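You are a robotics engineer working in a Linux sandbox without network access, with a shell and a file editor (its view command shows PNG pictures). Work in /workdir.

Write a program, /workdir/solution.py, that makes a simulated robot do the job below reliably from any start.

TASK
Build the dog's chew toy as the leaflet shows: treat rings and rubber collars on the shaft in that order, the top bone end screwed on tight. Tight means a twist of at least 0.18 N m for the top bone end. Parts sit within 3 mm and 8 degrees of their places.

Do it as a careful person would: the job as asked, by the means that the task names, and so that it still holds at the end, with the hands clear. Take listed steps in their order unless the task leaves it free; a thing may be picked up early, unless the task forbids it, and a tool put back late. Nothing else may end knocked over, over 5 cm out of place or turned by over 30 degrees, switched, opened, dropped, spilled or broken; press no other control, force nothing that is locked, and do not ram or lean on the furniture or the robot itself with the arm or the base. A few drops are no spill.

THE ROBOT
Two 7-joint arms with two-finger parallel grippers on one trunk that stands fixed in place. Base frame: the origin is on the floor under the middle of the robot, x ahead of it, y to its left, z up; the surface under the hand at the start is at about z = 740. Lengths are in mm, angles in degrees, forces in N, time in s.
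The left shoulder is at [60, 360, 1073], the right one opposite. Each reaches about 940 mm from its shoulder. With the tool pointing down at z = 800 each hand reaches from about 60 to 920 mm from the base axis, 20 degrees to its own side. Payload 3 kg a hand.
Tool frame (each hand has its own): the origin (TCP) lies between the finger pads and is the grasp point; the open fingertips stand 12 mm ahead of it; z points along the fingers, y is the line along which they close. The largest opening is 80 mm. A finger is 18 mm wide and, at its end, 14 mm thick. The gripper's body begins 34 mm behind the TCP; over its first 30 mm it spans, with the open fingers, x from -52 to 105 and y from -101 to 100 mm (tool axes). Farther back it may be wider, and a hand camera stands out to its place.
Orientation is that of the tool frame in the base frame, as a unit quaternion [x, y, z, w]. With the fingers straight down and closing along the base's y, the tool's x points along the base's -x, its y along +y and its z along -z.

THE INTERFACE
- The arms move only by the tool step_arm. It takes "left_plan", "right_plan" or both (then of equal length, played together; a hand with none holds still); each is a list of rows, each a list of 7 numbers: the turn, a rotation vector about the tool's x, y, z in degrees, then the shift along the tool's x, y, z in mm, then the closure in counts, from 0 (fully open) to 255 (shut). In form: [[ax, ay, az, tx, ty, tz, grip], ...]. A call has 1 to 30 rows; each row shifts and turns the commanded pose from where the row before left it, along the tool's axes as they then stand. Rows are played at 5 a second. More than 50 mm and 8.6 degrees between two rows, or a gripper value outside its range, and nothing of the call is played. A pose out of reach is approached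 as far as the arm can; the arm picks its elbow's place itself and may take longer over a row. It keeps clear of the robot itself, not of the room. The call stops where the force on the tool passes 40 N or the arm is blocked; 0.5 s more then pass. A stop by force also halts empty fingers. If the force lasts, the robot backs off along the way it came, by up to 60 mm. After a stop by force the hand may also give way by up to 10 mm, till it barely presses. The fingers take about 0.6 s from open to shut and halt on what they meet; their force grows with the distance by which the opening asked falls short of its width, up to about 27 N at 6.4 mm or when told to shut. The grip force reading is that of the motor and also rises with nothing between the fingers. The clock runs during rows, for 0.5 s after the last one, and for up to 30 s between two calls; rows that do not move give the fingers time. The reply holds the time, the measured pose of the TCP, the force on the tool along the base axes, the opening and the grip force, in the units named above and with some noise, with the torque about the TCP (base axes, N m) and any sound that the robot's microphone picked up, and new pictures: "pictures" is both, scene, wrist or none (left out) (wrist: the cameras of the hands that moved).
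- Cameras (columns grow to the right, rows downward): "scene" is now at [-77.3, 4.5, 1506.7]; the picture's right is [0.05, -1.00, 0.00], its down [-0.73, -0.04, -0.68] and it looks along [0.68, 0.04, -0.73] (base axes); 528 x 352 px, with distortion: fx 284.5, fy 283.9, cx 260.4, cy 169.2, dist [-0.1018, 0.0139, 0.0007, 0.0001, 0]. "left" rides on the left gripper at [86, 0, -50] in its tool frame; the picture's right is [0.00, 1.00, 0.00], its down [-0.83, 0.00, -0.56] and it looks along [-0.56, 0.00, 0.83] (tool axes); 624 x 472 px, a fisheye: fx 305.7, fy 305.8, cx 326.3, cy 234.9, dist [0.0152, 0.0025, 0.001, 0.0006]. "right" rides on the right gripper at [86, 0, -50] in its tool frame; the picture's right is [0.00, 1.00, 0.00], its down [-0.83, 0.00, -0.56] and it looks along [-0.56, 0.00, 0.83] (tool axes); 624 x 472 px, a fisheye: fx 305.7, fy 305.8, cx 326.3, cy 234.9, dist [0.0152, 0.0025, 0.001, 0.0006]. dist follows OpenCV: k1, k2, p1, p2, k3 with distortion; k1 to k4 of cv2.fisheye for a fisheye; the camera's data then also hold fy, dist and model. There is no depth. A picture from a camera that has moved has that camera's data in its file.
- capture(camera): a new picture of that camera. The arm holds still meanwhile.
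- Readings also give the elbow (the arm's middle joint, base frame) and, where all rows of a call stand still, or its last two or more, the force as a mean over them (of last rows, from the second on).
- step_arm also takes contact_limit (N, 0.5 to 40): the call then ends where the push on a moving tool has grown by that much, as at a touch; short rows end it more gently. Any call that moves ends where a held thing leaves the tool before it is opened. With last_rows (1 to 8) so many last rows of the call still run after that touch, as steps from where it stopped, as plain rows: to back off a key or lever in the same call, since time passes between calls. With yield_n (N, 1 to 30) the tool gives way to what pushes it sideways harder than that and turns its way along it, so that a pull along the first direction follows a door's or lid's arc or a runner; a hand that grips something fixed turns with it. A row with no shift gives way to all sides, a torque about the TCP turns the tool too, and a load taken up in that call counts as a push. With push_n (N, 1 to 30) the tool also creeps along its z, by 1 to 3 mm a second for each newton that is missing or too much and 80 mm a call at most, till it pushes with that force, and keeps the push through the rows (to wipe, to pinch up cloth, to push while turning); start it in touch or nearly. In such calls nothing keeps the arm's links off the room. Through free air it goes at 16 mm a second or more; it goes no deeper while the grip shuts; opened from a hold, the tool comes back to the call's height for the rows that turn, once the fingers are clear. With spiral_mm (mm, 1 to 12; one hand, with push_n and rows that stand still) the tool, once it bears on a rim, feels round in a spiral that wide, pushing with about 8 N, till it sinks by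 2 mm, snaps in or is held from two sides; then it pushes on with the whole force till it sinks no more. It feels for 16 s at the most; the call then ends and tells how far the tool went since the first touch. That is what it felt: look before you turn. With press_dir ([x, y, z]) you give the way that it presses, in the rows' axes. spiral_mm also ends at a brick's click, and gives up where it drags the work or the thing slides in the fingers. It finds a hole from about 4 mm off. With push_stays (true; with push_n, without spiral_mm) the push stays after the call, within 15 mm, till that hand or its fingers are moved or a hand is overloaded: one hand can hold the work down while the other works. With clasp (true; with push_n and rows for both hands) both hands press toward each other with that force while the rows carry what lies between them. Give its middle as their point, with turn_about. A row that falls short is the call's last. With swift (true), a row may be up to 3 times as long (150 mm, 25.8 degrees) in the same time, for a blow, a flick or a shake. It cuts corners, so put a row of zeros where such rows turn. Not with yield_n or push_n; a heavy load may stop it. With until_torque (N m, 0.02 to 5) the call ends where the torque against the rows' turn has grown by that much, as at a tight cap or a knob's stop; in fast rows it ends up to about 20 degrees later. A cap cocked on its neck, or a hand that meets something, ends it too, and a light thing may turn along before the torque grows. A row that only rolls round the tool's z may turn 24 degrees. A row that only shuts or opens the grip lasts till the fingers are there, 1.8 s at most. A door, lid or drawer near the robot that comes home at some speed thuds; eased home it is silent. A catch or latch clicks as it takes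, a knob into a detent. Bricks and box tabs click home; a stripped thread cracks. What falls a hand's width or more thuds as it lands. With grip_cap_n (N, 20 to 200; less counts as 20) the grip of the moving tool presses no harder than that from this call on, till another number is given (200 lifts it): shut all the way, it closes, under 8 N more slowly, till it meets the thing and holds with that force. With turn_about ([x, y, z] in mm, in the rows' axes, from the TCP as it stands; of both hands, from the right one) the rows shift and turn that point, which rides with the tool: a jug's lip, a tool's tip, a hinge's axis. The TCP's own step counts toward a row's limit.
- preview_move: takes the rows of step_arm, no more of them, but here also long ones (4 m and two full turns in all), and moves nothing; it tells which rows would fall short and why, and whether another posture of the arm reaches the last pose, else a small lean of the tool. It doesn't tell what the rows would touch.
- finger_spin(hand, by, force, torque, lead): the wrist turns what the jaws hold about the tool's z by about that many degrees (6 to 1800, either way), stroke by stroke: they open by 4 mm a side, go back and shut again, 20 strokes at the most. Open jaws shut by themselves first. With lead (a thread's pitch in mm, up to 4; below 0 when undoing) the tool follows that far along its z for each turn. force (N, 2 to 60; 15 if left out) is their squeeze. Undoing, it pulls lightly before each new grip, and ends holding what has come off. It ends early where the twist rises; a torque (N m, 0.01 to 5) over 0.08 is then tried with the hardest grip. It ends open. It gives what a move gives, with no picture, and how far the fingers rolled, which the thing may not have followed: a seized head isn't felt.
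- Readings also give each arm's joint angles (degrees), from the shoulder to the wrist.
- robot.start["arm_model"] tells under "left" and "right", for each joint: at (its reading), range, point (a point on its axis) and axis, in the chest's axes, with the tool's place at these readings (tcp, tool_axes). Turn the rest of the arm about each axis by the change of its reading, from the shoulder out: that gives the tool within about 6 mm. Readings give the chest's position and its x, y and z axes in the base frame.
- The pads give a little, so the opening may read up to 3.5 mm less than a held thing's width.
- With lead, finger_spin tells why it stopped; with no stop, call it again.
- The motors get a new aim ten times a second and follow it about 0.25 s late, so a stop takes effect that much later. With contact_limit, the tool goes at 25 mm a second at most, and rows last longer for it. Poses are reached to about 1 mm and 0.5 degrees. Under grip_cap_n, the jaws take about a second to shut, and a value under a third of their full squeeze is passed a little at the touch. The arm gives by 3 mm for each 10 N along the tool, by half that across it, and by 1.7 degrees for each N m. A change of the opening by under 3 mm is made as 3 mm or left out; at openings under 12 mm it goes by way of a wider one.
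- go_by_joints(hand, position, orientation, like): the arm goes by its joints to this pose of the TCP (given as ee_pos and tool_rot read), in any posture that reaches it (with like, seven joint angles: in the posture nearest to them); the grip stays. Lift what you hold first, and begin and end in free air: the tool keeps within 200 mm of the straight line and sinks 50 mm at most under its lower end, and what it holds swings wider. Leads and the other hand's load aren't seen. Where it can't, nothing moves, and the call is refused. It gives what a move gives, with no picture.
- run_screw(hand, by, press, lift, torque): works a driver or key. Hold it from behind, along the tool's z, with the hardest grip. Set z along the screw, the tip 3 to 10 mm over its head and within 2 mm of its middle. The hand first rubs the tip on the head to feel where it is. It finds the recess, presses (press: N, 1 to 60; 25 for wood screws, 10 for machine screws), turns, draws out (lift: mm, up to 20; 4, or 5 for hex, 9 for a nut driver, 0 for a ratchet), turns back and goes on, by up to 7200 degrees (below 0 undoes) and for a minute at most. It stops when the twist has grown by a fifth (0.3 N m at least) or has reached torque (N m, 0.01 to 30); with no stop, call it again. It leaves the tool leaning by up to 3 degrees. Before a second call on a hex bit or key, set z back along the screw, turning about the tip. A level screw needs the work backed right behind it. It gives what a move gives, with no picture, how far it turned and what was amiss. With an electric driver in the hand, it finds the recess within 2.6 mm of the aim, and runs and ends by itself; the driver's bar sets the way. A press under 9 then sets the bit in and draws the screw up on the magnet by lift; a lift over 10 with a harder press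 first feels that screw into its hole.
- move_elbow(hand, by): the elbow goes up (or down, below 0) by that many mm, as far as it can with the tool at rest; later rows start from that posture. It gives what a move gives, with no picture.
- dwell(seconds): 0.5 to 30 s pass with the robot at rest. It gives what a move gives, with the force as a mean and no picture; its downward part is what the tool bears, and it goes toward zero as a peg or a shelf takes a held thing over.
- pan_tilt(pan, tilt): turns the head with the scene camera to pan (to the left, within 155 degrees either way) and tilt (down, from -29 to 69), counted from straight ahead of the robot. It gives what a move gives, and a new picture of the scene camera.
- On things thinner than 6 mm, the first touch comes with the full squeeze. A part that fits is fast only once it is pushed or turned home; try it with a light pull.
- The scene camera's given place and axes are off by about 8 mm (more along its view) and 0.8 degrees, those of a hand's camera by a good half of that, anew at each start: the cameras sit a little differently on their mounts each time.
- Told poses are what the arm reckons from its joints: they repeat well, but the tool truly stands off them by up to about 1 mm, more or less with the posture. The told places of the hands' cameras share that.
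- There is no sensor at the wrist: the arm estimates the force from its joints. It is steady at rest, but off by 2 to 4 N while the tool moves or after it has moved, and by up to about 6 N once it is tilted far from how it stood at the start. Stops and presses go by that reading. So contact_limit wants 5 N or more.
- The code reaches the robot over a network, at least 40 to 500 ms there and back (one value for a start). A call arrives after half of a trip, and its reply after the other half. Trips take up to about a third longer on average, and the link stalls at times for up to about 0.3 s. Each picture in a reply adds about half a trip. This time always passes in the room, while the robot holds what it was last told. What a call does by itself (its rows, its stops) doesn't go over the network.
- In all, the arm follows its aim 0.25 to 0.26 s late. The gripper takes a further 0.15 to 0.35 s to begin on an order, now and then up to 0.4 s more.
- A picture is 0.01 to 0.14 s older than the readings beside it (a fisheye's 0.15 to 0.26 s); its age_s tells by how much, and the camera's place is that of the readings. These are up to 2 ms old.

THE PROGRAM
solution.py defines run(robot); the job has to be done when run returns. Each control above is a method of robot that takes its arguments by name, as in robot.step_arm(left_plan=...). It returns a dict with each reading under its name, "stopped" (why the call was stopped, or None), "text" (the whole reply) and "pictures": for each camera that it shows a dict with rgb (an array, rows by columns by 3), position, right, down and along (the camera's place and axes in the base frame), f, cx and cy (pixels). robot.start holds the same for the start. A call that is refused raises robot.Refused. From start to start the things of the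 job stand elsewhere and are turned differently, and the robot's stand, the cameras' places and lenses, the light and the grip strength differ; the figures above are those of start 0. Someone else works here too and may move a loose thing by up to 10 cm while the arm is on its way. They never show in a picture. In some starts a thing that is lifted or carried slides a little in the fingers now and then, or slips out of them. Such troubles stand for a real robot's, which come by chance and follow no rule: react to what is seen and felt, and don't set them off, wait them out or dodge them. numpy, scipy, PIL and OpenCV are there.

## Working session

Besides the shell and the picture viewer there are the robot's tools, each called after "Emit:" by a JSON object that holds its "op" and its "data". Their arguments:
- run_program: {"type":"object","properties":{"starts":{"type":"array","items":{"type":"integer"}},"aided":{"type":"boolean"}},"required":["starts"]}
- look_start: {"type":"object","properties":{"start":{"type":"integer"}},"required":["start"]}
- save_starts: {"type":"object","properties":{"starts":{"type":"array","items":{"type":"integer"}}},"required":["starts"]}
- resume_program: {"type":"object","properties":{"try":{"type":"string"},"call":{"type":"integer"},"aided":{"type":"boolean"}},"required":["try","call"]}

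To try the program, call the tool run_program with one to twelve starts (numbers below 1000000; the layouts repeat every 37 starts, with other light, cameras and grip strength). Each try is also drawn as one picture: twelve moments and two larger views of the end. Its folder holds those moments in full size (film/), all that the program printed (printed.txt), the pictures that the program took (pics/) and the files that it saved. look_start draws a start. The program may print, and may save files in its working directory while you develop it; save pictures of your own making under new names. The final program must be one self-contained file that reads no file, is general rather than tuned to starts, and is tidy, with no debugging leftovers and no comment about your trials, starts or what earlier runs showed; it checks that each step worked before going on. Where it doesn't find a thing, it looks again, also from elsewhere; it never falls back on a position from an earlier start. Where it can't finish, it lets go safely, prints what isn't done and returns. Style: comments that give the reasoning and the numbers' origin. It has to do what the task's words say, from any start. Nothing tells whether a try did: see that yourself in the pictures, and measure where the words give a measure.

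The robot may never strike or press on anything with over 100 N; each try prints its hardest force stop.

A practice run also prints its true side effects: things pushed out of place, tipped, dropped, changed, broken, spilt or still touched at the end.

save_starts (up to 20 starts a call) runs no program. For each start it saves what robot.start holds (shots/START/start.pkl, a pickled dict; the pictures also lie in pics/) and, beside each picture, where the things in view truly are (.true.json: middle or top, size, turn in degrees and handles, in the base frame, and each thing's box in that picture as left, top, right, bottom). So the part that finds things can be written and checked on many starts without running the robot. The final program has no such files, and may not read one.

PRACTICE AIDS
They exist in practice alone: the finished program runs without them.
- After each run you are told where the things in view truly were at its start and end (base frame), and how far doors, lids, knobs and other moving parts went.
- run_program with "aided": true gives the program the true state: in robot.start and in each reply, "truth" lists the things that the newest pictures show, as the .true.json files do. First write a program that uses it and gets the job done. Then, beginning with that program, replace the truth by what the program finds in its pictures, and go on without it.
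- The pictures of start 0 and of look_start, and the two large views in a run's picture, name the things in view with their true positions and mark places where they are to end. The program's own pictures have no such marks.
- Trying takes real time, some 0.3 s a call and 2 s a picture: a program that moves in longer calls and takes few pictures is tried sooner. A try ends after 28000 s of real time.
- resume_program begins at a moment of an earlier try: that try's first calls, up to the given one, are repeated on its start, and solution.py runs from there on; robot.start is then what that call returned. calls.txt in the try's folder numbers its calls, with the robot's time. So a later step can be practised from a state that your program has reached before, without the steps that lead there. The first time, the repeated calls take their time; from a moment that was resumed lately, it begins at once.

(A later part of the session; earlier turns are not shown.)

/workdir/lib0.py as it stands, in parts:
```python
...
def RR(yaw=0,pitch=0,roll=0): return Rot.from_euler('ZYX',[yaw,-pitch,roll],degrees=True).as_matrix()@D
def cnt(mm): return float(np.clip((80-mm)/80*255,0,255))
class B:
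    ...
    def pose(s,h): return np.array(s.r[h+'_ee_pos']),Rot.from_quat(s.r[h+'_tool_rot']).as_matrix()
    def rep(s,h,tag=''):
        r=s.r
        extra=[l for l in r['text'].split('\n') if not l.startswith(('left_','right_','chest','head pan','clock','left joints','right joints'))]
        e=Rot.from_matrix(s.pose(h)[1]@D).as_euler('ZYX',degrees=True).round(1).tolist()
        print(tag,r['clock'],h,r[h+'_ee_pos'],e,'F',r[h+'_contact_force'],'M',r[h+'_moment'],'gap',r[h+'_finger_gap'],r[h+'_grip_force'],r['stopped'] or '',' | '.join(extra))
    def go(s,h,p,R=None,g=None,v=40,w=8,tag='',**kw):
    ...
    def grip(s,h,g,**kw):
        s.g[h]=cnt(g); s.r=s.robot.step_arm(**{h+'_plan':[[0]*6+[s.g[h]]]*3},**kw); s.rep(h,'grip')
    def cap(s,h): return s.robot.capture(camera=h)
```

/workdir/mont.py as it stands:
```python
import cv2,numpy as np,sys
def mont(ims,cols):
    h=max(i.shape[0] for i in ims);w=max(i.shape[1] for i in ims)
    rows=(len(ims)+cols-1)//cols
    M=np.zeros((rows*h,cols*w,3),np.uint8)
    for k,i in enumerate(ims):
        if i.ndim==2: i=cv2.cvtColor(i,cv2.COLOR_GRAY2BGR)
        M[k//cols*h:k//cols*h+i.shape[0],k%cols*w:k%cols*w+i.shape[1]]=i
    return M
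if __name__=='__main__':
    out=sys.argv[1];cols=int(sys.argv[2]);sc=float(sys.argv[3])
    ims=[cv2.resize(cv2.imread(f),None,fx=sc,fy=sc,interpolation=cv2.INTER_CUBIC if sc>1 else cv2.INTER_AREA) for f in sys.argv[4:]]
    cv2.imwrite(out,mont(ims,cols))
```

View /workdir/v/a.png

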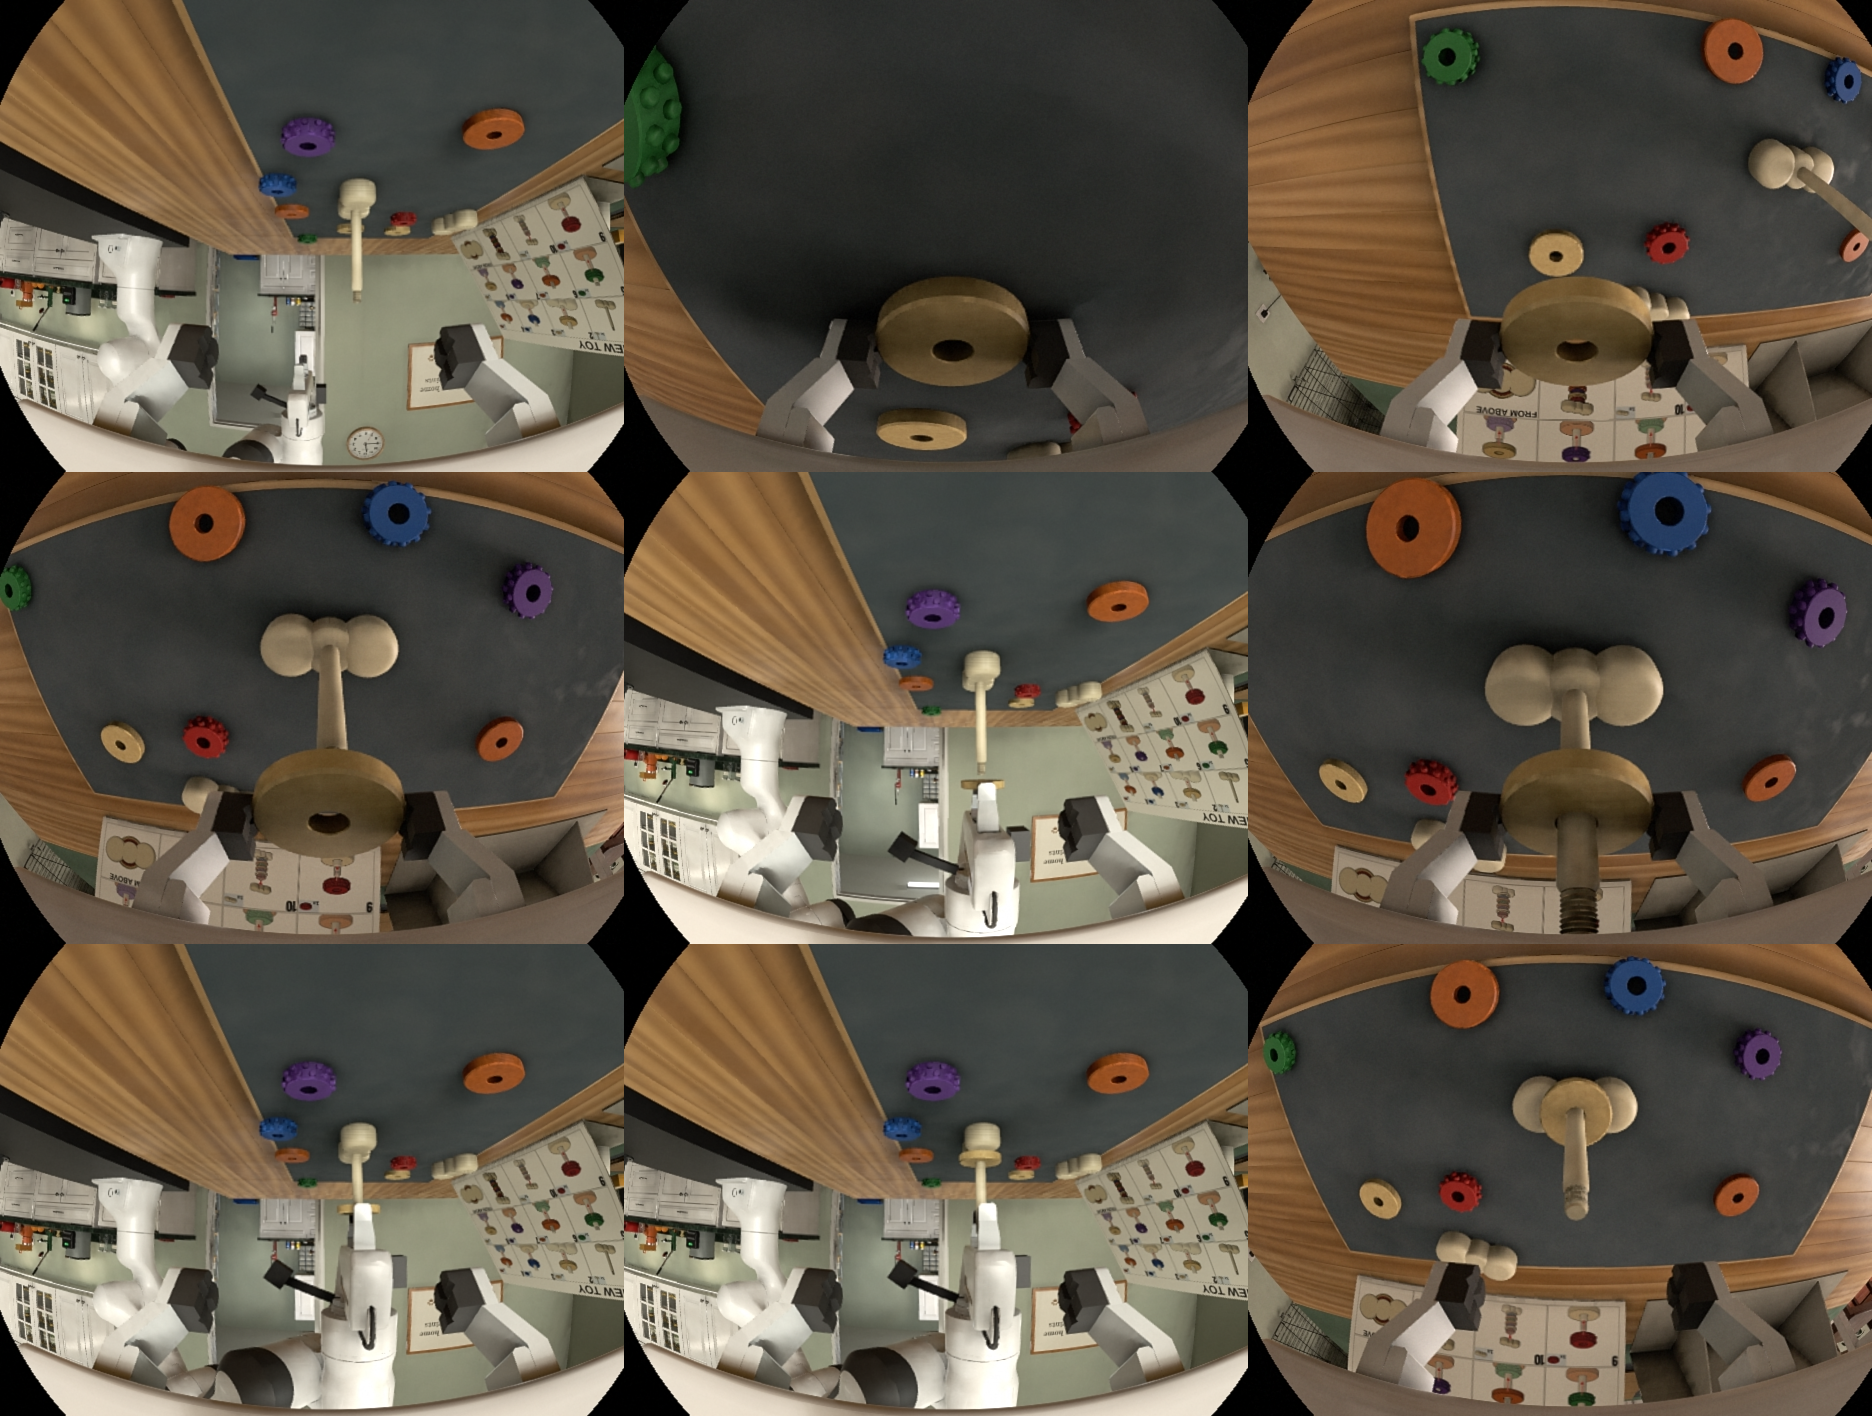

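```bash
cd /workdir; cat > e2.py <<'E'
def run(robot):
    b=B(robot)
    T=robot.start['truth']
    sh=np.array([t for t in T if t['name']=='bone shaft'][0]['centre'])
    h='right'
    b.go(h,[640,-100,930],RR())
    for d in [(0,0,0),(0,0,0),(.5,0,0),(.5,0,0),(.5,0,0),(0,.5,0),(0,.5,0),(0,-.5,0),(0,-.5,0),(-.5,0,0),(-.5,0,0),(0,0,10),(0,0,-10),(0,0,10),(0,0,-10),(0,0,2),(0,0,2),(30,0,0),(-30,0,0),(0,30,0),(0,-30,0)]:
        b.r=robot.step_arm(right_plan=[[0,0,0,*d,0],[0]*7]); b.rep(h,str(d))
    def place(h,p,z):
        b.go(h,[p[0],p[1],930],RR(),g=70)
        b.go(h,[p[0],p[1],790],RR())
        b.go(h,[p[0],p[1],765],RR(),v=10); 
        b.grip(h,0)
        b.go(h,[p[0],p[1],930],RR())
        b.go(h,[sh[0],sh[1],930],RR())
        b.go(h,[sh[0],sh[1],905],RR(),v=10)
        b.go(h,[sh[0],sh[1],max(z+14,855)],RR(),v=4,contact_limit=5)
        b.grip(h,65)
        b.go(h,[sh[0],sh[1],930],RR(),v=15); r=b.cap(h)
        print([(t['name'],t['centre'],t['tilt']) for t in r['truth'] if np.linalg.norm(np.array(t['centre'][:2])-sh[:2])<30])
        b.go(h,[560,250 if h=='left' else -250,950],RR())
    z=778
    for h,p,t in [('right',(642,-149),9),('left',(546,86),15),('left',(729,211),9),('right',(558,-237),15),('right',(548,-33),9),('left',(586,190),15),('right',(734,-166),9),('right',(721,-64),15)]:
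        place(h,p,z); z+=t
    h='right'
    b.go(h,[808,-65,900],RR(-112),g=60)
    b.go(h,[808,-65,800],RR(-112),v=4,contact_limit=5); b.cap(h)
    b.go(h,[808,-65,768],RR(-112),v=4,contact_limit=5); b.cap(h)
    b.grip(h,0); b.cap(h)
    b.go(h,[780,-65,930],RR(-112),v=10)
    b.go(h,[635,45,930],RR(-91))
    b.go('left',[640,200,850],RR(-90,30)); b.cap('left')
E
cat lib0.py e2.py > solution.py
```

```text
(no output)
```

Emit:
{"op": "run_program", "data": {"starts": [0], "aided": true}}

```text
start 0: the program ran to its end; ended at 223 s after 129 calls; force stops 0; side effects: none; picture: runs/006_start0/film.png
truly, at the start (base frame, mm): bone shaft middle [635.0, 45.0, 819.0], turned -91.0 degrees; rawhide ring middle [734.0, -166.0, 756.0], turned -116.0 degrees; blue rubber collar middle [546.0, 86.0, 759.0], turned -93.0 degrees; sweet potato ring middle [729.0, 211.0, 756.0], turned 5.0 degrees; green rubber collar middle [558.0, -237.0, 759.0], turned -133.0 degrees; sweet potato ring middle [548.0, -33.0, 756.0], turned 124.0 degrees; purple rubber collar middle [586.0, 190.0, 759.0], turned 94.0 degrees; rawhide ring middle [642.0, -149.0, 756.0], turned 96.0 degrees; red rubber collar middle [721.0, -64.0, 759.0], turned 99.0 degrees; top bone end middle [808.0, -65.0, 765.0], turned -112.0 degrees; chew toy parts board middle [685.0, 44.0, 746.0], turned -91.0 degrees
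truly, at the end (base frame, mm): bone shaft middle [635.0, 45.0, 819.0], turned -91.0 degrees; rawhide ring middle [635.0, 45.0, 854.0], turned -116.0 degrees; blue rubber collar middle [634.0, 45.0, 794.0], turned -91.0 degrees; sweet potato ring middle [634.0, 45.0, 806.0], turned -1.0 degrees; green rubber collar middle [634.0, 45.0, 818.0], turned -137.0 degrees; sweet potato ring middle [635.0, 45.0, 830.0], turned 124.0 degrees; purple rubber collar middle [635.0, 45.0, 842.0], turned 95.0 degrees; rawhide ring middle [634.0, 45.0, 782.0], turned 89.0 degrees; red rubber collar middle [634.0, 45.0, 866.0], turned 98.0 degrees; top bone end middle [808.0, -65.0, 765.0], turned -112.0 degrees; chew toy parts board middle [685.0, 44.0, 746.0], turned -91.0 degrees; chew toy leaflet middle [1011.0, -99.0, 873.0], turned -94.0 degrees; carton leaflet middle [1031.0, 360.0, 873.0], turned 90.0 degrees
] gap 36.8 25.9  
 187.2 right [635.2, 44.9, 929.9] [-0.0, 0.2, -0.1] F [-0.6, -0.6, -0.5] M [0.0, -0.09, 0.03] gap 36.8 25.2  
 188.7 right [635.2, 45.4, 904.8] [0.0, 0.0, 0.2] F [-0.9, 0.3, -1.5] M [-0.12, -0.16, 0.02] gap 36.8 26.1  
 190.8 right [635.3, 44.4, 882.1] [0.0, 0.0, 0.1] F [-1.1, 1.2, -0.9] M [-0.1, -0.07, 0.01] gap 40.3 26.7 stopped in row 8 (right hand): the force on the tool changed by as much as was asked; the commanded pose now lies on the row's line, as far along as the tool got stopped in row 8 (right hand): the force on the tool changed by as much as was asked; the commanded pose now lies on the row's line, as far along as the tool got
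grip 192.7 right [635.4, 44.4, 882.0] [0.0, 0.0, 0.2] F [-1.1, 1.3, -0.5] M [-0.11, -0.07, 0.01] gap 65.3 0.1  
 194.3 right [635.1, 45.2, 930.1] [0.0, -0.1, -0.3] F [-0.5, -0.6, -0.3] M [0.1, -0.09, -0.03] gap 65.3 0.0  
[('bone shaft', [635.0, 45.0, 819.0], 0), ('rawhide ring', [635.0, 45.0, 854.0], 0), ('blue rubber collar', [634.0, 45.0, 794.0], 0), ('sweet potato ring', [634.0, 45.0, 806.0], 0), ('green rubber collar', [634.0, 45.0, 818.0], 0), ('sweet potato ring', [635.0, 45.0, 830.0], 0), ('purple rubber collar', [635.0, 45.0, 842.0], 0), ('rawhide ring', [634.0, 45.0, 782.0], 0), ('red rubber collar', [634.0, 45.0, 866.0], 0)]
 197.2 right [559.6, -250.1, 949.7] [0.0, 0.2, 0.1] F [-0.2, 0.1, 0.3] M [-0.01, -0.13, -0.02] gap 65.3 0.0  
 203.8 right [806.7, -65.7, 900.2] [-112.2, -0.0, 0.4] F [-0.9, 1.0, -0.8] M [-0.11, -0.07, 0.0] gap 60.5 0.1  
 208.3 right [805.6, -65.6, 830.4] [-111.6, 0.4, 0.3] F [-0.2, -0.4, -0.8] M [0.04, 0.01, 0.1] gap 60.5 0.1  right hand out of reach, approached as far as the arm can: row 19 (row 19: joint 7 at its end (1 is at the shoulder); short by 5.0 mm and 0.0 degrees)
 210.8 right [805.2, -66.8, 803.1] [-111.6, 0.4, 0.3] F [0.4, -0.1, 0.6] M [0.02, -0.07, 0.08] gap 60.5 0.0  right hand out of reach, approached as far as the arm can: row 8 (row 8: joint 7 at its end (1 is at the shoulder); short by 5.0 mm and 0.0 degrees)
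grip 213.2 right [804.8, -66.6, 803.1] [-111.6, 0.4, 0.3] F [0.0, -0.2, -0.2] M [-0.01, -0.01, 0.05] gap 0.0 21.4  
 217.0 right [779.9, -64.0, 930.9] [-112.0, -0.2, 0.0] F [-1.0, 0.5, -0.3] M [-0.07, -0.26, 0.07] gap 0.0 21.3  
 219.5 right [634.7, 44.4, 930.9] [-91.0, 0.2, -0.0] F [-0.4, 0.6, -0.1] M [0.0, 0.03, -0.03] gap 0.0 21.4  
 223.1 left [639.5, 199.7, 850.3] [-90.2, -29.8, 0.2] F [-0.6, 0.3, 1.5] M [-0.07, -0.14, 0.03] gap 65.0 0.0
```

```bash
cd /workdir; cut -c1-110 runs/006_start0/printed.txt | head -45; grep -h "gap [34]" runs/006_start0/printed.txt | grep -v "^grip" | awk '$5<890' | cut -c1-150; tail -12 runs/006_start0/calls.txt; cat runs/006_start0/calls.txt | tail -16 | head -4
```

```text
 1.8 right [639.7, -100.0, 929.5] [-0.2, 0.1, 0.1] F [0.3, -0.8, -0.4] M [0.09, -0.09, 0.06] gap 80.0 0.0  
(0, 0, 0) 2.9 right [639.8, -100.3, 929.9] [-0.2, 0.0, 0.2] F [0.7, -0.6, 0.6] M [0.08, -0.03, 0.04] gap 80.0 
(0, 0, 0) 4.0 right [639.8, -100.3, 929.8] [-0.2, 0.0, 0.2] F [0.5, -0.4, 0.5] M [0.05, -0.05, 0.04] gap 80.0 
(0.5, 0, 0) 5.0 right [639.8, -100.3, 929.8] [-0.2, 0.0, 0.2] F [0.5, -0.6, 0.4] M [0.07, -0.05, 0.04] gap 80.
(0.5, 0, 0) 6.2 right [638.8, -100.2, 930.1] [-0.2, 0.0, 0.2] F [0.5, -0.5, 0.2] M [0.14, 0.08, -0.02] gap 80.
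(0.5, 0, 0) 7.3 right [638.9, -100.3, 930.0] [-0.2, 0.0, 0.2] F [0.5, -0.7, 0.2] M [0.16, 0.08, -0.02] gap 80.
(0, 0.5, 0) 8.3 right [638.9, -100.3, 930.0] [-0.2, 0.0, 0.2] F [0.3, -0.6, 0.1] M [0.15, 0.06, -0.03] gap 80.
(0, 0.5, 0) 9.4 right [638.5, -99.2, 930.0] [-0.2, 0.0, 0.2] F [0.8, -0.3, -0.1] M [-0.04, 0.13, 0.18] gap 80.
(0, -0.5, 0) 10.5 right [638.8, -100.4, 929.7] [-0.2, 0.0, 0.2] F [0.3, 0.1, -0.3] M [0.03, 0.04, 0.07] gap 80
(0, -0.5, 0) 11.6 right [638.8, -100.4, 929.7] [-0.2, 0.0, 0.2] F [0.3, 0.2, -0.3] M [0.01, 0.04, 0.07] gap 80
(-0.5, 0, 0) 12.7 right [638.8, -100.4, 929.7] [-0.2, 0.0, 0.2] F [0.4, 0.0, -0.2] M [0.04, 0.06, 0.07] gap 80
(-0.5, 0, 0) 13.7 right [639.9, -100.2, 929.7] [-0.2, 0.0, 0.2] F [0.1, 0.0, -0.6] M [0.08, 0.05, 0.06] gap 80
(0, 0, 10) 14.9 right [639.3, -100.4, 919.6] [-0.2, 0.0, 0.1] F [0.3, 0.2, -0.6] M [0.12, 0.07, 0.07] gap 80.0
(0, 0, -10) 15.9 right [639.4, -100.5, 930.2] [-0.2, 0.0, 0.2] F [-0.3, 0.3, -1.1] M [-0.03, 0.04, 0.02] gap 8
(0, 0, 10) 17.0 right [639.2, -100.3, 919.6] [-0.2, 0.0, 0.1] F [0.0, 0.2, 0.2] M [0.0, 0.09, 0.01] gap 80.0 0
(0, 0, -10) 18.1 right [639.4, -100.7, 929.7] [-0.2, 0.0, 0.2] F [-0.1, 0.8, -0.3] M [-0.05, 0.0, 0.08] gap 80
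(0, 0, 2) 19.2 right [639.2, -100.4, 927.7] [-0.2, 0.0, 0.2] F [-0.4, 0.4, 0.3] M [0.03, 0.02, 0.03] gap 80.0 
(0, 0, 2) 20.3 right [639.4, -100.4, 925.6] [-0.2, 0.0, 0.2] F [-0.1, 0.4, 0.3] M [-0.13, 0.08, -0.03] gap 80.
(30, 0, 0) 21.4 right [608.9, -101.0, 926.4] [-0.2, -0.1, 0.2] F [-0.6, 0.8, -0.3] M [0.05, 0.12, 0.1] gap 80.
(-30, 0, 0) 22.5 right [639.5, -100.3, 925.7] [-0.2, 0.0, 0.1] F [0.6, 1.5, -0.5] M [-0.06, -0.01, -0.04] gap 
(0, 30, 0) 23.6 right [639.9, -70.9, 926.0] [-0.1, -0.0, -0.1] F [0.2, 0.8, -0.9] M [-0.07, 0.08, -0.02] gap 8
(0, -30, 0) 24.7 right [639.6, -100.3, 925.9] [-0.2, 0.0, 0.0] F [-0.4, 1.3, -0.8] M [-0.15, -0.09, 0.0] gap 8
 26.0 right [642.1, -148.9, 930.4] [-0.2, 0.0, 0.0] F [-0.8, 1.4, -0.1] M [-0.12, -0.11, -0.07] gap 70.1 0.0  
 27.7 right [642.1, -149.9, 790.1] [0.3, 0.1, 0.0] F [-0.4, 0.5, 1.1] M [-0.01, 0.08, 0.03] gap 70.1 0.0  
 29.2 right [642.3, -148.2, 764.9] [0.3, 0.1, 0.1] F [-0.2, 0.0, -0.2] M [-0.05, -0.06, -0.02] gap 70.1 0.1  
grip 30.9 right [642.3, -148.2, 764.9] [0.0, 0.0, 0.1] F [0.0, 0.8, 0.5] M [-0.09, -0.1, 0.01] gap 48.6 27.0  
 32.8 right [640.8, -148.6, 930.1] [0.0, 0.1, 0.0] F [-0.2, 1.4, 0.0] M [-0.19, 0.05, 0.04] gap 48.6 27.1  
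 34.8 right [634.6, 45.7, 929.7] [0.0, 0.0, 0.0] F [-1.2, 1.0, -0.4] M [-0.19, -0.24, -0.02] gap 48.6 26.4  
 36.3 right [635.6, 44.0, 905.0] [0.0, 0.0, 0.0] F [0.2, 0.2, -0.2] M [0.04, 0.11, -0.1] gap 48.6 26.9  
 39.8 right [635.8, 45.0, 855.7] [0.0, 0.0, 0.0] F [-1.8, 1.3, -0.3] M [-0.23, -0.16, 0.06] gap 48.6 26.6  
grip 41.3 right [635.8, 45.0, 855.8] [0.0, 0.0, 0.0] F [-1.5, 1.2, 0.0] M [-0.24, -0.15, 0.07] gap 64.6 0.0  
 43.2 right [634.8, 45.2, 928.9] [0.0, 0.0, 0.0] F [-0.2, 1.2, 0.2] M [-0.15, -0.14, -0.03] gap 64.6 0.0  
[('bone shaft', [635.0, 45.0, 819.0], 0), ('rawhide ring', [635.0, 45.0, 782.0], 0)]
 46.0 right [560.3, -250.2, 951.1] [0.1, -0.2, -0.2] F [0.0, -0.3, -0.7] M [0.12, 0.14, -0.03] gap 64.6 0.0  
 48.3 left [545.3, 86.7, 929.7] [0.0, 0.0, 0.1] F [0.2, 0.4, 0.9] M [-0.11, 0.08, 0.06] gap 70.1 0.1  
 50.0 left [546.5, 85.6, 790.0] [0.0, 0.0, 0.0] F [0.7, -0.1, 1.0] M [-0.12, 0.14, 0.17] gap 70.1 0.1  
 51.5 left [546.4, 85.8, 764.7] [0.0, 0.0, 0.0] F [-1.6, 0.4, 2.4] M [0.01, -0.12, 0.04] gap 70.1 0.1  
grip 53.7 left [546.4, 85.8, 764.9] [0.0, 0.0, 0.0] F [-1.6, 0.4, 2.6] M [0.0, -0.13, 0.05] gap 37.1 26.8  
 55.5 left [546.0, 86.1, 931.1] [0.0, 0.0, 0.0] F [-0.5, 0.8, -0.7] M [-0.13, -0.06, 0.01] gap 37.1 26.6  
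 57.0 left [634.2, 44.9, 928.9] [0.0, 0.0, 0.0] F [-0.5, 1.5, 1.7] M [-0.21, -0.02, 0.02] gap 37.1 26.1  
 58.5 left [635.7, 45.0, 905.3] [0.0, 0.0, 0.0] F [-0.2, -0.3, 2.3] M [-0.13, -0.1, 0.09] gap 37.1 26.1  
 62.0 left [634.6, 44.7, 854.8] [0.0, 0.0, 0.0] F [0.2, 0.0, 0.9] M [-0.13, 0.08, 0.03] gap 41.0 27.1  
grip 63.7 left [634.6, 44.7, 854.9] [0.0, 0.0, 0.0] F [0.1, 0.0, 1.1] M [-0.13, 0.08, 0.04] gap 65.0 0.2  
 65.9 left [635.3, 45.4, 929.6] [0.0, 0.0, 0.0] F [0.3, -0.1, 1.0] M [0.0, -0.02, 0.0] gap 65.0 0.1  
[('bone shaft', [635.0, 45.0, 819.0], 0), ('blue rubber collar', [635.0, 45.0, 794.0], 0), ('rawhide ring', [6
 39.8 right [635.8, 45.0, 855.7] [0.0, 0.0, 0.0] F [-1.8, 1.3, -0.3] M [-0.23, -0.16, 0.06] gap 48.6 26.6  
 62.0 left [634.6, 44.7, 854.8] [0.0, 0.0, 0.0] F [0.2, 0.0, 0.9] M [-0.13, 0.08, 0.03] gap 41.0 27.1  
 83.8 left [636.0, 44.6, 854.4] [0.0, 0.0, 0.0] F [-1.9, 0.2, 2.4] M [-0.05, -0.19, -0.03] gap 49.0 27.1  
 104.5 right [635.0, 45.0, 880.3] [-0.1, 0.3, -0.2] F [-0.8, 0.4, -0.3] M [-0.05, -0.12, -0.05] gap 40.0 26.9 stopped in row 8 (right hand): the force
 126.0 right [634.6, 45.1, 855.8] [-0.2, 0.2, -0.1] F [1.5, 0.1, -1.3] M [-0.05, 0.11, 0.09] gap 49.0 27.4  
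 147.6 left [634.4, 44.4, 854.8] [0.0, 0.0, 0.0] F [-0.3, 0.8, 1.1] M [-0.2, -0.01, 0.09] gap 41.0 27.5  
 169.9 right [635.1, 45.3, 863.4] [-0.0, 0.1, -0.2] F [0.5, 0.9, 0.1] M [-0.05, 0.16, -0.07] gap 49.0 27.3  
 190.8 right [635.3, 44.4, 882.1] [0.0, 0.0, 0.1] F [-1.1, 1.2, -0.9] M [-0.1, -0.07, 0.01] gap 40.3 26.7 stopped in row 8 (right hand): the force on 
118 197.2 s step_arm
119 203.8 s step_arm
120 208.3 s step_arm
121 208.5 s capture
122 210.8 s step_arm
123 211.0 s capture
124 213.2 s step_arm
125 213.4 s capture
126 217.0 s step_arm
127 219.5 s step_arm
128 223.1 s step_arm
129 223.3 s capture
114 190.8 s step_arm
115 192.7 s step_arm
116 194.3 s step_arm
117 194.5 s capture
```

```bash
cd /workdir; cat > e3.py <<'E'
def run(robot):
    b=B(robot); b.g={'left':cnt(65),'right':cnt(65)}
    h='right'
    def tr(c):
        r=b.cap(c); print([(t['name'],t['centre'],t['yaw'],t['tilt']) for t in r['truth'] if 'bone' in t['name']])
    b.go('left',[640,200,850],RR(-90,30))
    b.go(h,[808,-65,900],RR(68),g=60)
    b.go(h,[808,-65,800],RR(68),v=4,contact_limit=5); b.cap(h)
    b.go(h,[808,-65,772],RR(68),v=4,contact_limit=5)
    b.grip(h,0); b.cap(h)
    b.go(h,[780,-65,930],RR(68),v=10)
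    b.go(h,[635,45,930],RR(89)); tr(h); tr('left')
    b.go(h,[635,45,912],RR(89),v=4)
    b.go(h,[635,45,890],RR(89),v=1.5,contact_limit=5); tr('left')
    for i in range(8):
        b.r=robot.finger_spin(hand=h,by=180,lead=1.5,force=15); b.rep(h,'spin'); tr('left')
E
cat lib0.py e3.py > solution.py
```

```text
(no output)
```

Emit:
{"op": "resume_program", "data": {"try": "runs/006_start0", "call": 118, "aided": true}}

```text
start 0: the program ran to its end; ended at 271 s after 30 calls; force stops 0; side effects: none; picture: runs/007_start0/film.png
truly, at the start (base frame, mm): bone shaft middle [635.0, 45.0, 819.0], turned -91.0 degrees; rawhide ring middle [734.0, -166.0, 756.0], turned -116.0 degrees; blue rubber collar middle [546.0, 86.0, 759.0], turned -93.0 degrees; sweet potato ring middle [729.0, 211.0, 756.0], turned 5.0 degrees; green rubber collar middle [558.0, -237.0, 759.0], turned -133.0 degrees; sweet potato ring middle [548.0, -33.0, 756.0], turned 124.0 degrees; purple rubber collar middle [586.0, 190.0, 759.0], turned 94.0 degrees; rawhide ring middle [642.0, -149.0, 756.0], turned 96.0 degrees; red rubber collar middle [721.0, -64.0, 759.0], turned 99.0 degrees; top bone end middle [808.0, -65.0, 765.0], turned -112.0 degrees; chew toy parts board middle [685.0, 44.0, 746.0], turned -91.0 degrees
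truly, at the end (base frame, mm): bone shaft middle [576.0, 83.0, 779.0], turned -123.0 degrees; rawhide ring middle [544.0, 104.0, 782.0], turned -123.0 degrees; blue rubber collar middle [594.0, 71.0, 776.0], turned -121.0 degrees; sweet potato ring middle [585.0, 78.0, 777.0], turned -4.0 degrees; green rubber collar middle [574.0, 84.0, 778.0], turned -126.0 degrees; sweet potato ring middle [564.0, 91.0, 779.0], turned 62.0 degrees; purple rubber collar middle [554.0, 98.0, 781.0], turned 59.0 degrees; rawhide ring middle [604.0, 64.0, 776.0], turned 60.0 degrees; red rubber collar middle [533.0, 111.0, 783.0], turned 59.0 degrees; top bone end middle [512.0, 126.0, 786.0], turned -150.0 degrees; chew toy parts board middle [685.0, 44.0, 746.0], turned -91.0 degrees; chew toy leaflet middle [1011.0, -99.0, 873.0], turned -94.0 degrees; carton leaflet middle [1031.0, 360.0, 873.0], turned 90.0 degrees
othing fingers rolled: 160.0 | strokes: 2 | stopped: the grip shut on nothing
[('bone shaft', [576.0, 83.0, 779.0], -123.0, 85), ('top bone end', [512.0, 126.0, 786.0], -150.0, 85)]
spin 256.2 right [634.9, 44.0, 908.9] [109.0, 0.1, -0.3] F [-0.3, -0.4, 0.0] M [0.1, -0.05, 0.09] gap 0.0 2.2 the jaws are shut, and hold nothing fingers rolled: 0.0 | strokes: 0 | stopped: the jaws are shut, and hold nothing
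[('bone shaft', [576.0, 83.0, 779.0], -123.0, 85), ('top bone end', [512.0, 126.0, 786.0], -150.0, 85)]
spin 258.6 right [634.9, 44.0, 908.9] [109.0, 0.1, -0.3] F [-0.4, -0.5, 0.0] M [0.12, -0.06, 0.08] gap 0.0 1.6 the jaws are shut, and hold nothing fingers rolled: 0.0 | strokes: 0 | stopped: the jaws are shut, and hold nothing
[('bone shaft', [576.0, 83.0, 779.0], -123.0, 85), ('top bone end', [512.0, 126.0, 786.0], -150.0, 85)]
spin 261.1 right [634.9, 44.0, 908.9] [109.0, 0.1, -0.3] F [-0.3, -0.3, -0.2] M [0.1, -0.06, 0.09] gap 0.0 1.8 the jaws are shut, and hold nothing fingers rolled: 0.0 | strokes: 0 | stopped: the jaws are shut, and hold nothing
[('bone shaft', [576.0, 83.0, 779.0], -123.0, 85), ('top bone end', [512.0, 126.0, 786.0], -150.0, 85)]
spin 263.6 right [634.9, 44.0, 908.9] [109.0, 0.1, -0.3] F [-0.5, -0.4, -0.2] M [0.11, -0.07, 0.09] gap 0.0 2.2 the jaws are shut, and hold nothing fingers rolled: 0.0 | strokes: 0 | stopped: the jaws are shut, and hold nothing
[('bone shaft', [576.0, 83.0, 779.0], -123.0, 85), ('top bone end', [512.0, 126.0, 786.0], -150.0, 85)]
spin 266.1 right [634.9, 44.0, 908.9] [109.0, 0.1, -0.3] F [-0.3, -0.4, -0.1] M [0.1, -0.05, 0.09] gap 0.0 2.1 the jaws are shut, and hold nothing fingers rolled: 0.0 | strokes: 0 | stopped: the jaws are shut, and hold nothing
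[('bone shaft', [576.0, 83.0, 779.0], -123.0, 85), ('top bone end', [512.0, 126.0, 786.0], -150.0, 85)]
spin 268.5 right [634.9, 44.0, 908.9] [109.0, 0.1, -0.3] F [-0.3, -0.5, -0.1] M [0.11, -0.05, 0.09] gap 0.0 2.0 the jaws are shut, and hold nothing fingers rolled: 0.0 | strokes: 0 | stopped: the jaws are shut, and hold nothing
[('bone shaft', [576.0, 83.0, 779.0], -123.0, 85), ('top bone end', [512.0, 126.0, 786.0], -150.0, 85)]
spin 270.9 right [634.9, 44.0, 908.9] [109.0, 0.1, -0.3] F [-0.3, -0.4, 0.0] M [0.09, -0.06, 0.09] gap 0.0 2.0 the jaws are shut, and hold nothing fingers rolled: 0.0 | strokes: 0 | stopped: the jaws are shut, and hold nothing
[('bone shaft', [576.0, 83.0, 779.0], -123.0, 85), ('top bone end', [512.0, 126.0, 786.0], -150.0, 85)]
```

```bash
cd /workdir; cut -c1-260 runs/007_start0/printed.txt | head -18;  f=($(ls runs/007_start0/pics/*.png)); echo ${f[@]}; python3 mont.py v/a.png 3 1 ${f[@]:0:9}
```

```text
 200.5 left [640.3, 200.7, 849.9] [-89.8, -29.8, 0.1] F [-0.9, 0.7, 0.8] M [-0.28, -0.31, 0.13] gap 65.0 0.0  
 203.5 right [807.8, -64.9, 900.7] [68.2, -0.0, -0.2] F [-0.1, 0.8, 0.0] M [-0.25, 0.0, -0.05] gap 60.5 0.1  
 209.6 right [808.1, -64.9, 799.0] [67.6, 0.1, -0.1] F [-0.3, -0.4, 0.4] M [-0.01, -0.06, 0.14] gap 60.5 0.1  
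 211.8 right [806.7, -65.7, 780.5] [68.1, -0.0, -0.2] F [0.2, 0.5, 0.4] M [-0.04, 0.19, 0.11] gap 60.5 0.1  right hand out of reach, approached as far as the arm can: row 6 (row 6: the arm is stretched; short by 5.0 mm and 0.0 degrees)
grip 213.7 right [806.6, -65.6, 780.0] [68.1, -0.3, -0.0] F [-1.1, -0.6, -0.4] M [0.17, -0.21, 0.12] gap 33.0 27.0  
 218.0 right [779.1, -65.3, 931.0] [68.1, 0.1, 0.1] F [0.0, 0.4, -1.1] M [-0.11, 0.0, 0.0] gap 33.0 26.9  
 219.9 right [634.8, 46.0, 929.5] [89.0, 0.2, 0.1] F [0.2, 0.6, -0.6] M [-0.07, -0.07, 0.03] gap 33.0 27.1  
[('bone shaft', [635.0, 45.0, 819.0], -91.0, 0), ('top bone end', [635.0, 47.0, 915.0], -92.0, 0)]
[('bone shaft', [635.0, 45.0, 819.0], -91.0, 0), ('top bone end', [636.0, 47.0, 915.0], -92.0, 0)]
 222.4 right [634.5, 44.3, 912.1] [89.0, -0.1, 0.1] F [-1.1, 0.6, 0.3] M [-0.1, 0.13, 0.17] gap 33.0 26.9  
 223.8 right [634.9, 44.2, 912.1] [89.0, -0.2, 0.2] F [-1.1, 0.6, -0.2] M [-0.13, -0.15, -0.02] gap 33.0 26.3 stopped in row 4 (right hand): the force on the tool changed by as much as was asked; the commanded pose now lies on the row's line, as far along as t
[('bone shaft', [635.0, 45.0, 819.0], -91.0, 0), ('top bone end', [636.0, 45.0, 897.0], -92.0, 0)]
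spin 253.8 right [634.9, 44.0, 908.9] [109.0, 0.1, -0.3] F [-0.5, -0.4, 0.1] M [0.1, -0.07, 0.08] gap 0.0 2.1 the grip shut on nothing fingers rolled: 160.0 | strokes: 2 | stopped: the grip shut on nothing
[('bone shaft', [576.0, 83.0, 779.0], -123.0, 85), ('top bone end', [512.0, 126.0, 786.0], -150.0, 85)]
spin 256.2 right [634.9, 44.0, 908.9] [109.0, 0.1, -0.3] F [-0.3, -0.4, 0.0] M [0.1, -0.05, 0.09] gap 0.0 2.2 the jaws are shut, and hold nothing fingers rolled: 0.0 | strokes: 0 | stopped: the jaws are shut, and hold nothing
[('bone shaft', [576.0, 83.0, 779.0], -123.0, 85), ('top bone end', [512.0, 126.0, 786.0], -150.0, 85)]
spin 258.6 right [634.9, 44.0, 908.9] [109.0, 0.1, -0.3] F [-0.4, -0.5, 0.0] M [0.12, -0.06, 0.08] gap 0.0 1.6 the jaws are shut, and hold nothing fingers rolled: 0.0 | strokes: 0 | stopped: the jaws are shut, and hold nothing
[('bone shaft', [576.0, 83.0, 779.0], -123.0, 85), ('top bone end', [512.0, 126.0, 786.0], -150.0, 85)]
runs/007_start0/pics/152_right.png runs/007_start0/pics/155_right.png runs/007_start0/pics/159_right.png runs/007_start0/pics/160_left.png runs/007_start0/pics/163_left.png runs/007_start0/pics/166_left.png runs/007_start0/pics/168_left.png runs/007_start0/pics/170_left.png runs/007_start0/pics/172_left.png runs/007_start0/pics/174_left.png runs/007_start0/pics/176_left.png runs/007_start0/pics/179_left.png runs/007_start0/pics/181_left.png
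```

View /workdir/v/a.png

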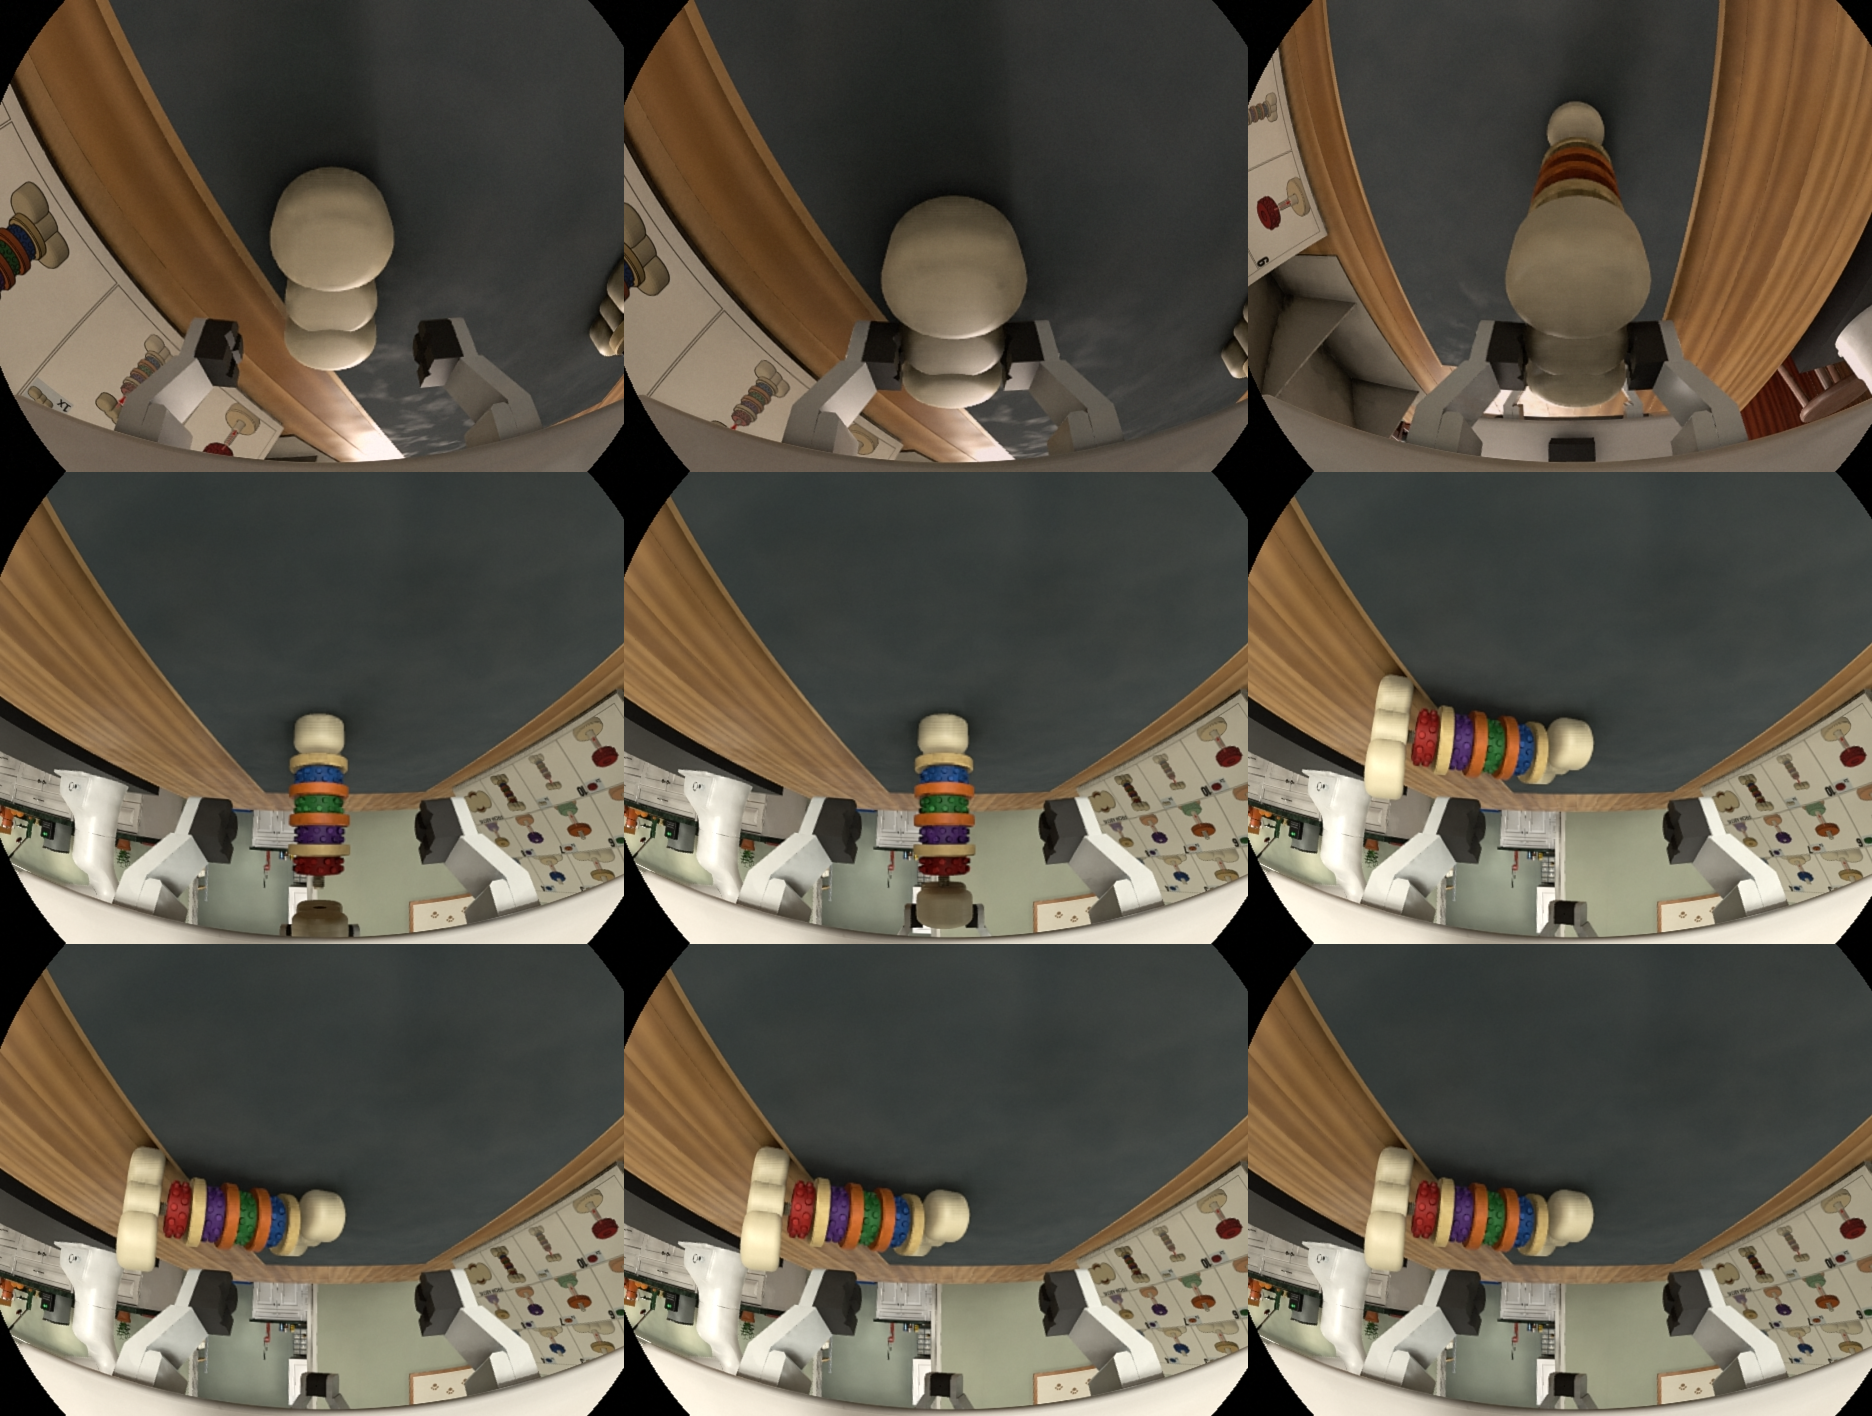

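```bash
cd /workdir; cat > e3.py <<'E'
def run(robot):
    b=B(robot); b.g={'left':cnt(65),'right':cnt(65)}
    h='right'
    def tr(c):
        r=b.cap(c); print([(t['name'],t['centre'],t['yaw'],t['tilt']) for t in r['truth'] if 'bone' in t['name']])
    b.go('left',[640,220,870],RR(-90,40))
    b.go(h,[808,-65,900],RR(68),g=60)
    b.go(h,[808,-65,800],RR(68),v=20)
    b.go(h,[805,-66,772],RR(68,3),v=4,contact_limit=5)
    b.grip(h,0)
    b.go(h,[780,-65,930],RR(68,3),v=10)
    b.go(h,[633,45,930],RR(89,3)); tr(h); tr('left')
    b.go(h,[633,45,912],RR(89,3),v=4)
    b.go(h,[633,45,890],RR(89,3),v=1.5,contact_limit=5); tr('left')
E
cat > e3.py <<'E'
def run(robot):
    b=B(robot); b.g={'left':cnt(65),'right':cnt(65)}
    h='right'
    def tr(c):
        r=b.cap(c); print([(t['name'],t['centre'],t['yaw'],t['tilt']) for t in r['truth'] if 'bone' in t['name']])
    b.go('left',[640,220,870],RR(-90,40))
    b.go(h,[808,-65,900],RR(68),g=60)
    b.go(h,[807,-65,800],RR(68),v=20)
    b.go(h,[807,-65,781],RR(68),v=4,contact_limit=5)
    b.grip(h,0)
    b.go(h,[807,-65,800],RR(68),v=10)
    b.go(h,[740,-90,800],RR(89),v=10)
    b.go(h,[740,-90,775],RR(89),v=2,contact_limit=5)
    b.grip(h,60)
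    b.go(h,[740,-90,768],RR(89),v=2,contact_limit=5)
    b.grip(h,0)
    b.go(h,[740,-90,930],RR(89),v=20)
    b.go(h,[635,45,930],RR(89)); tr('left')
    b.go(h,[635,45,910],RR(89),v=4); tr('left')
    b.go(h,[635,45,890],RR(89),v=1.5,contact_limit=5); tr('left')
    for i in range(16):
        b.r=robot.step_arm(right_plan=[[0,0,15,0,0,0,255]]*12,push_n=6,until_torque=0.15); b.rep(h,'turn')
        p,R=b.pose(h); stop=b.r['stopped']; tr('left')
        if stop: break
        b.grip(h,60)
        b.go(h,p+[0,0,35])
        b.r=robot.step_arm(right_plan=[[0,0,-22.5,0,0,0,b.g[h]]]*8)
        b.go(h,[635,45,p[2]+1],v=10,contact_limit=5)
        b.grip(h,0)
E
cat lib0.py e3.py > solution.py
```

```text
(no output)
```

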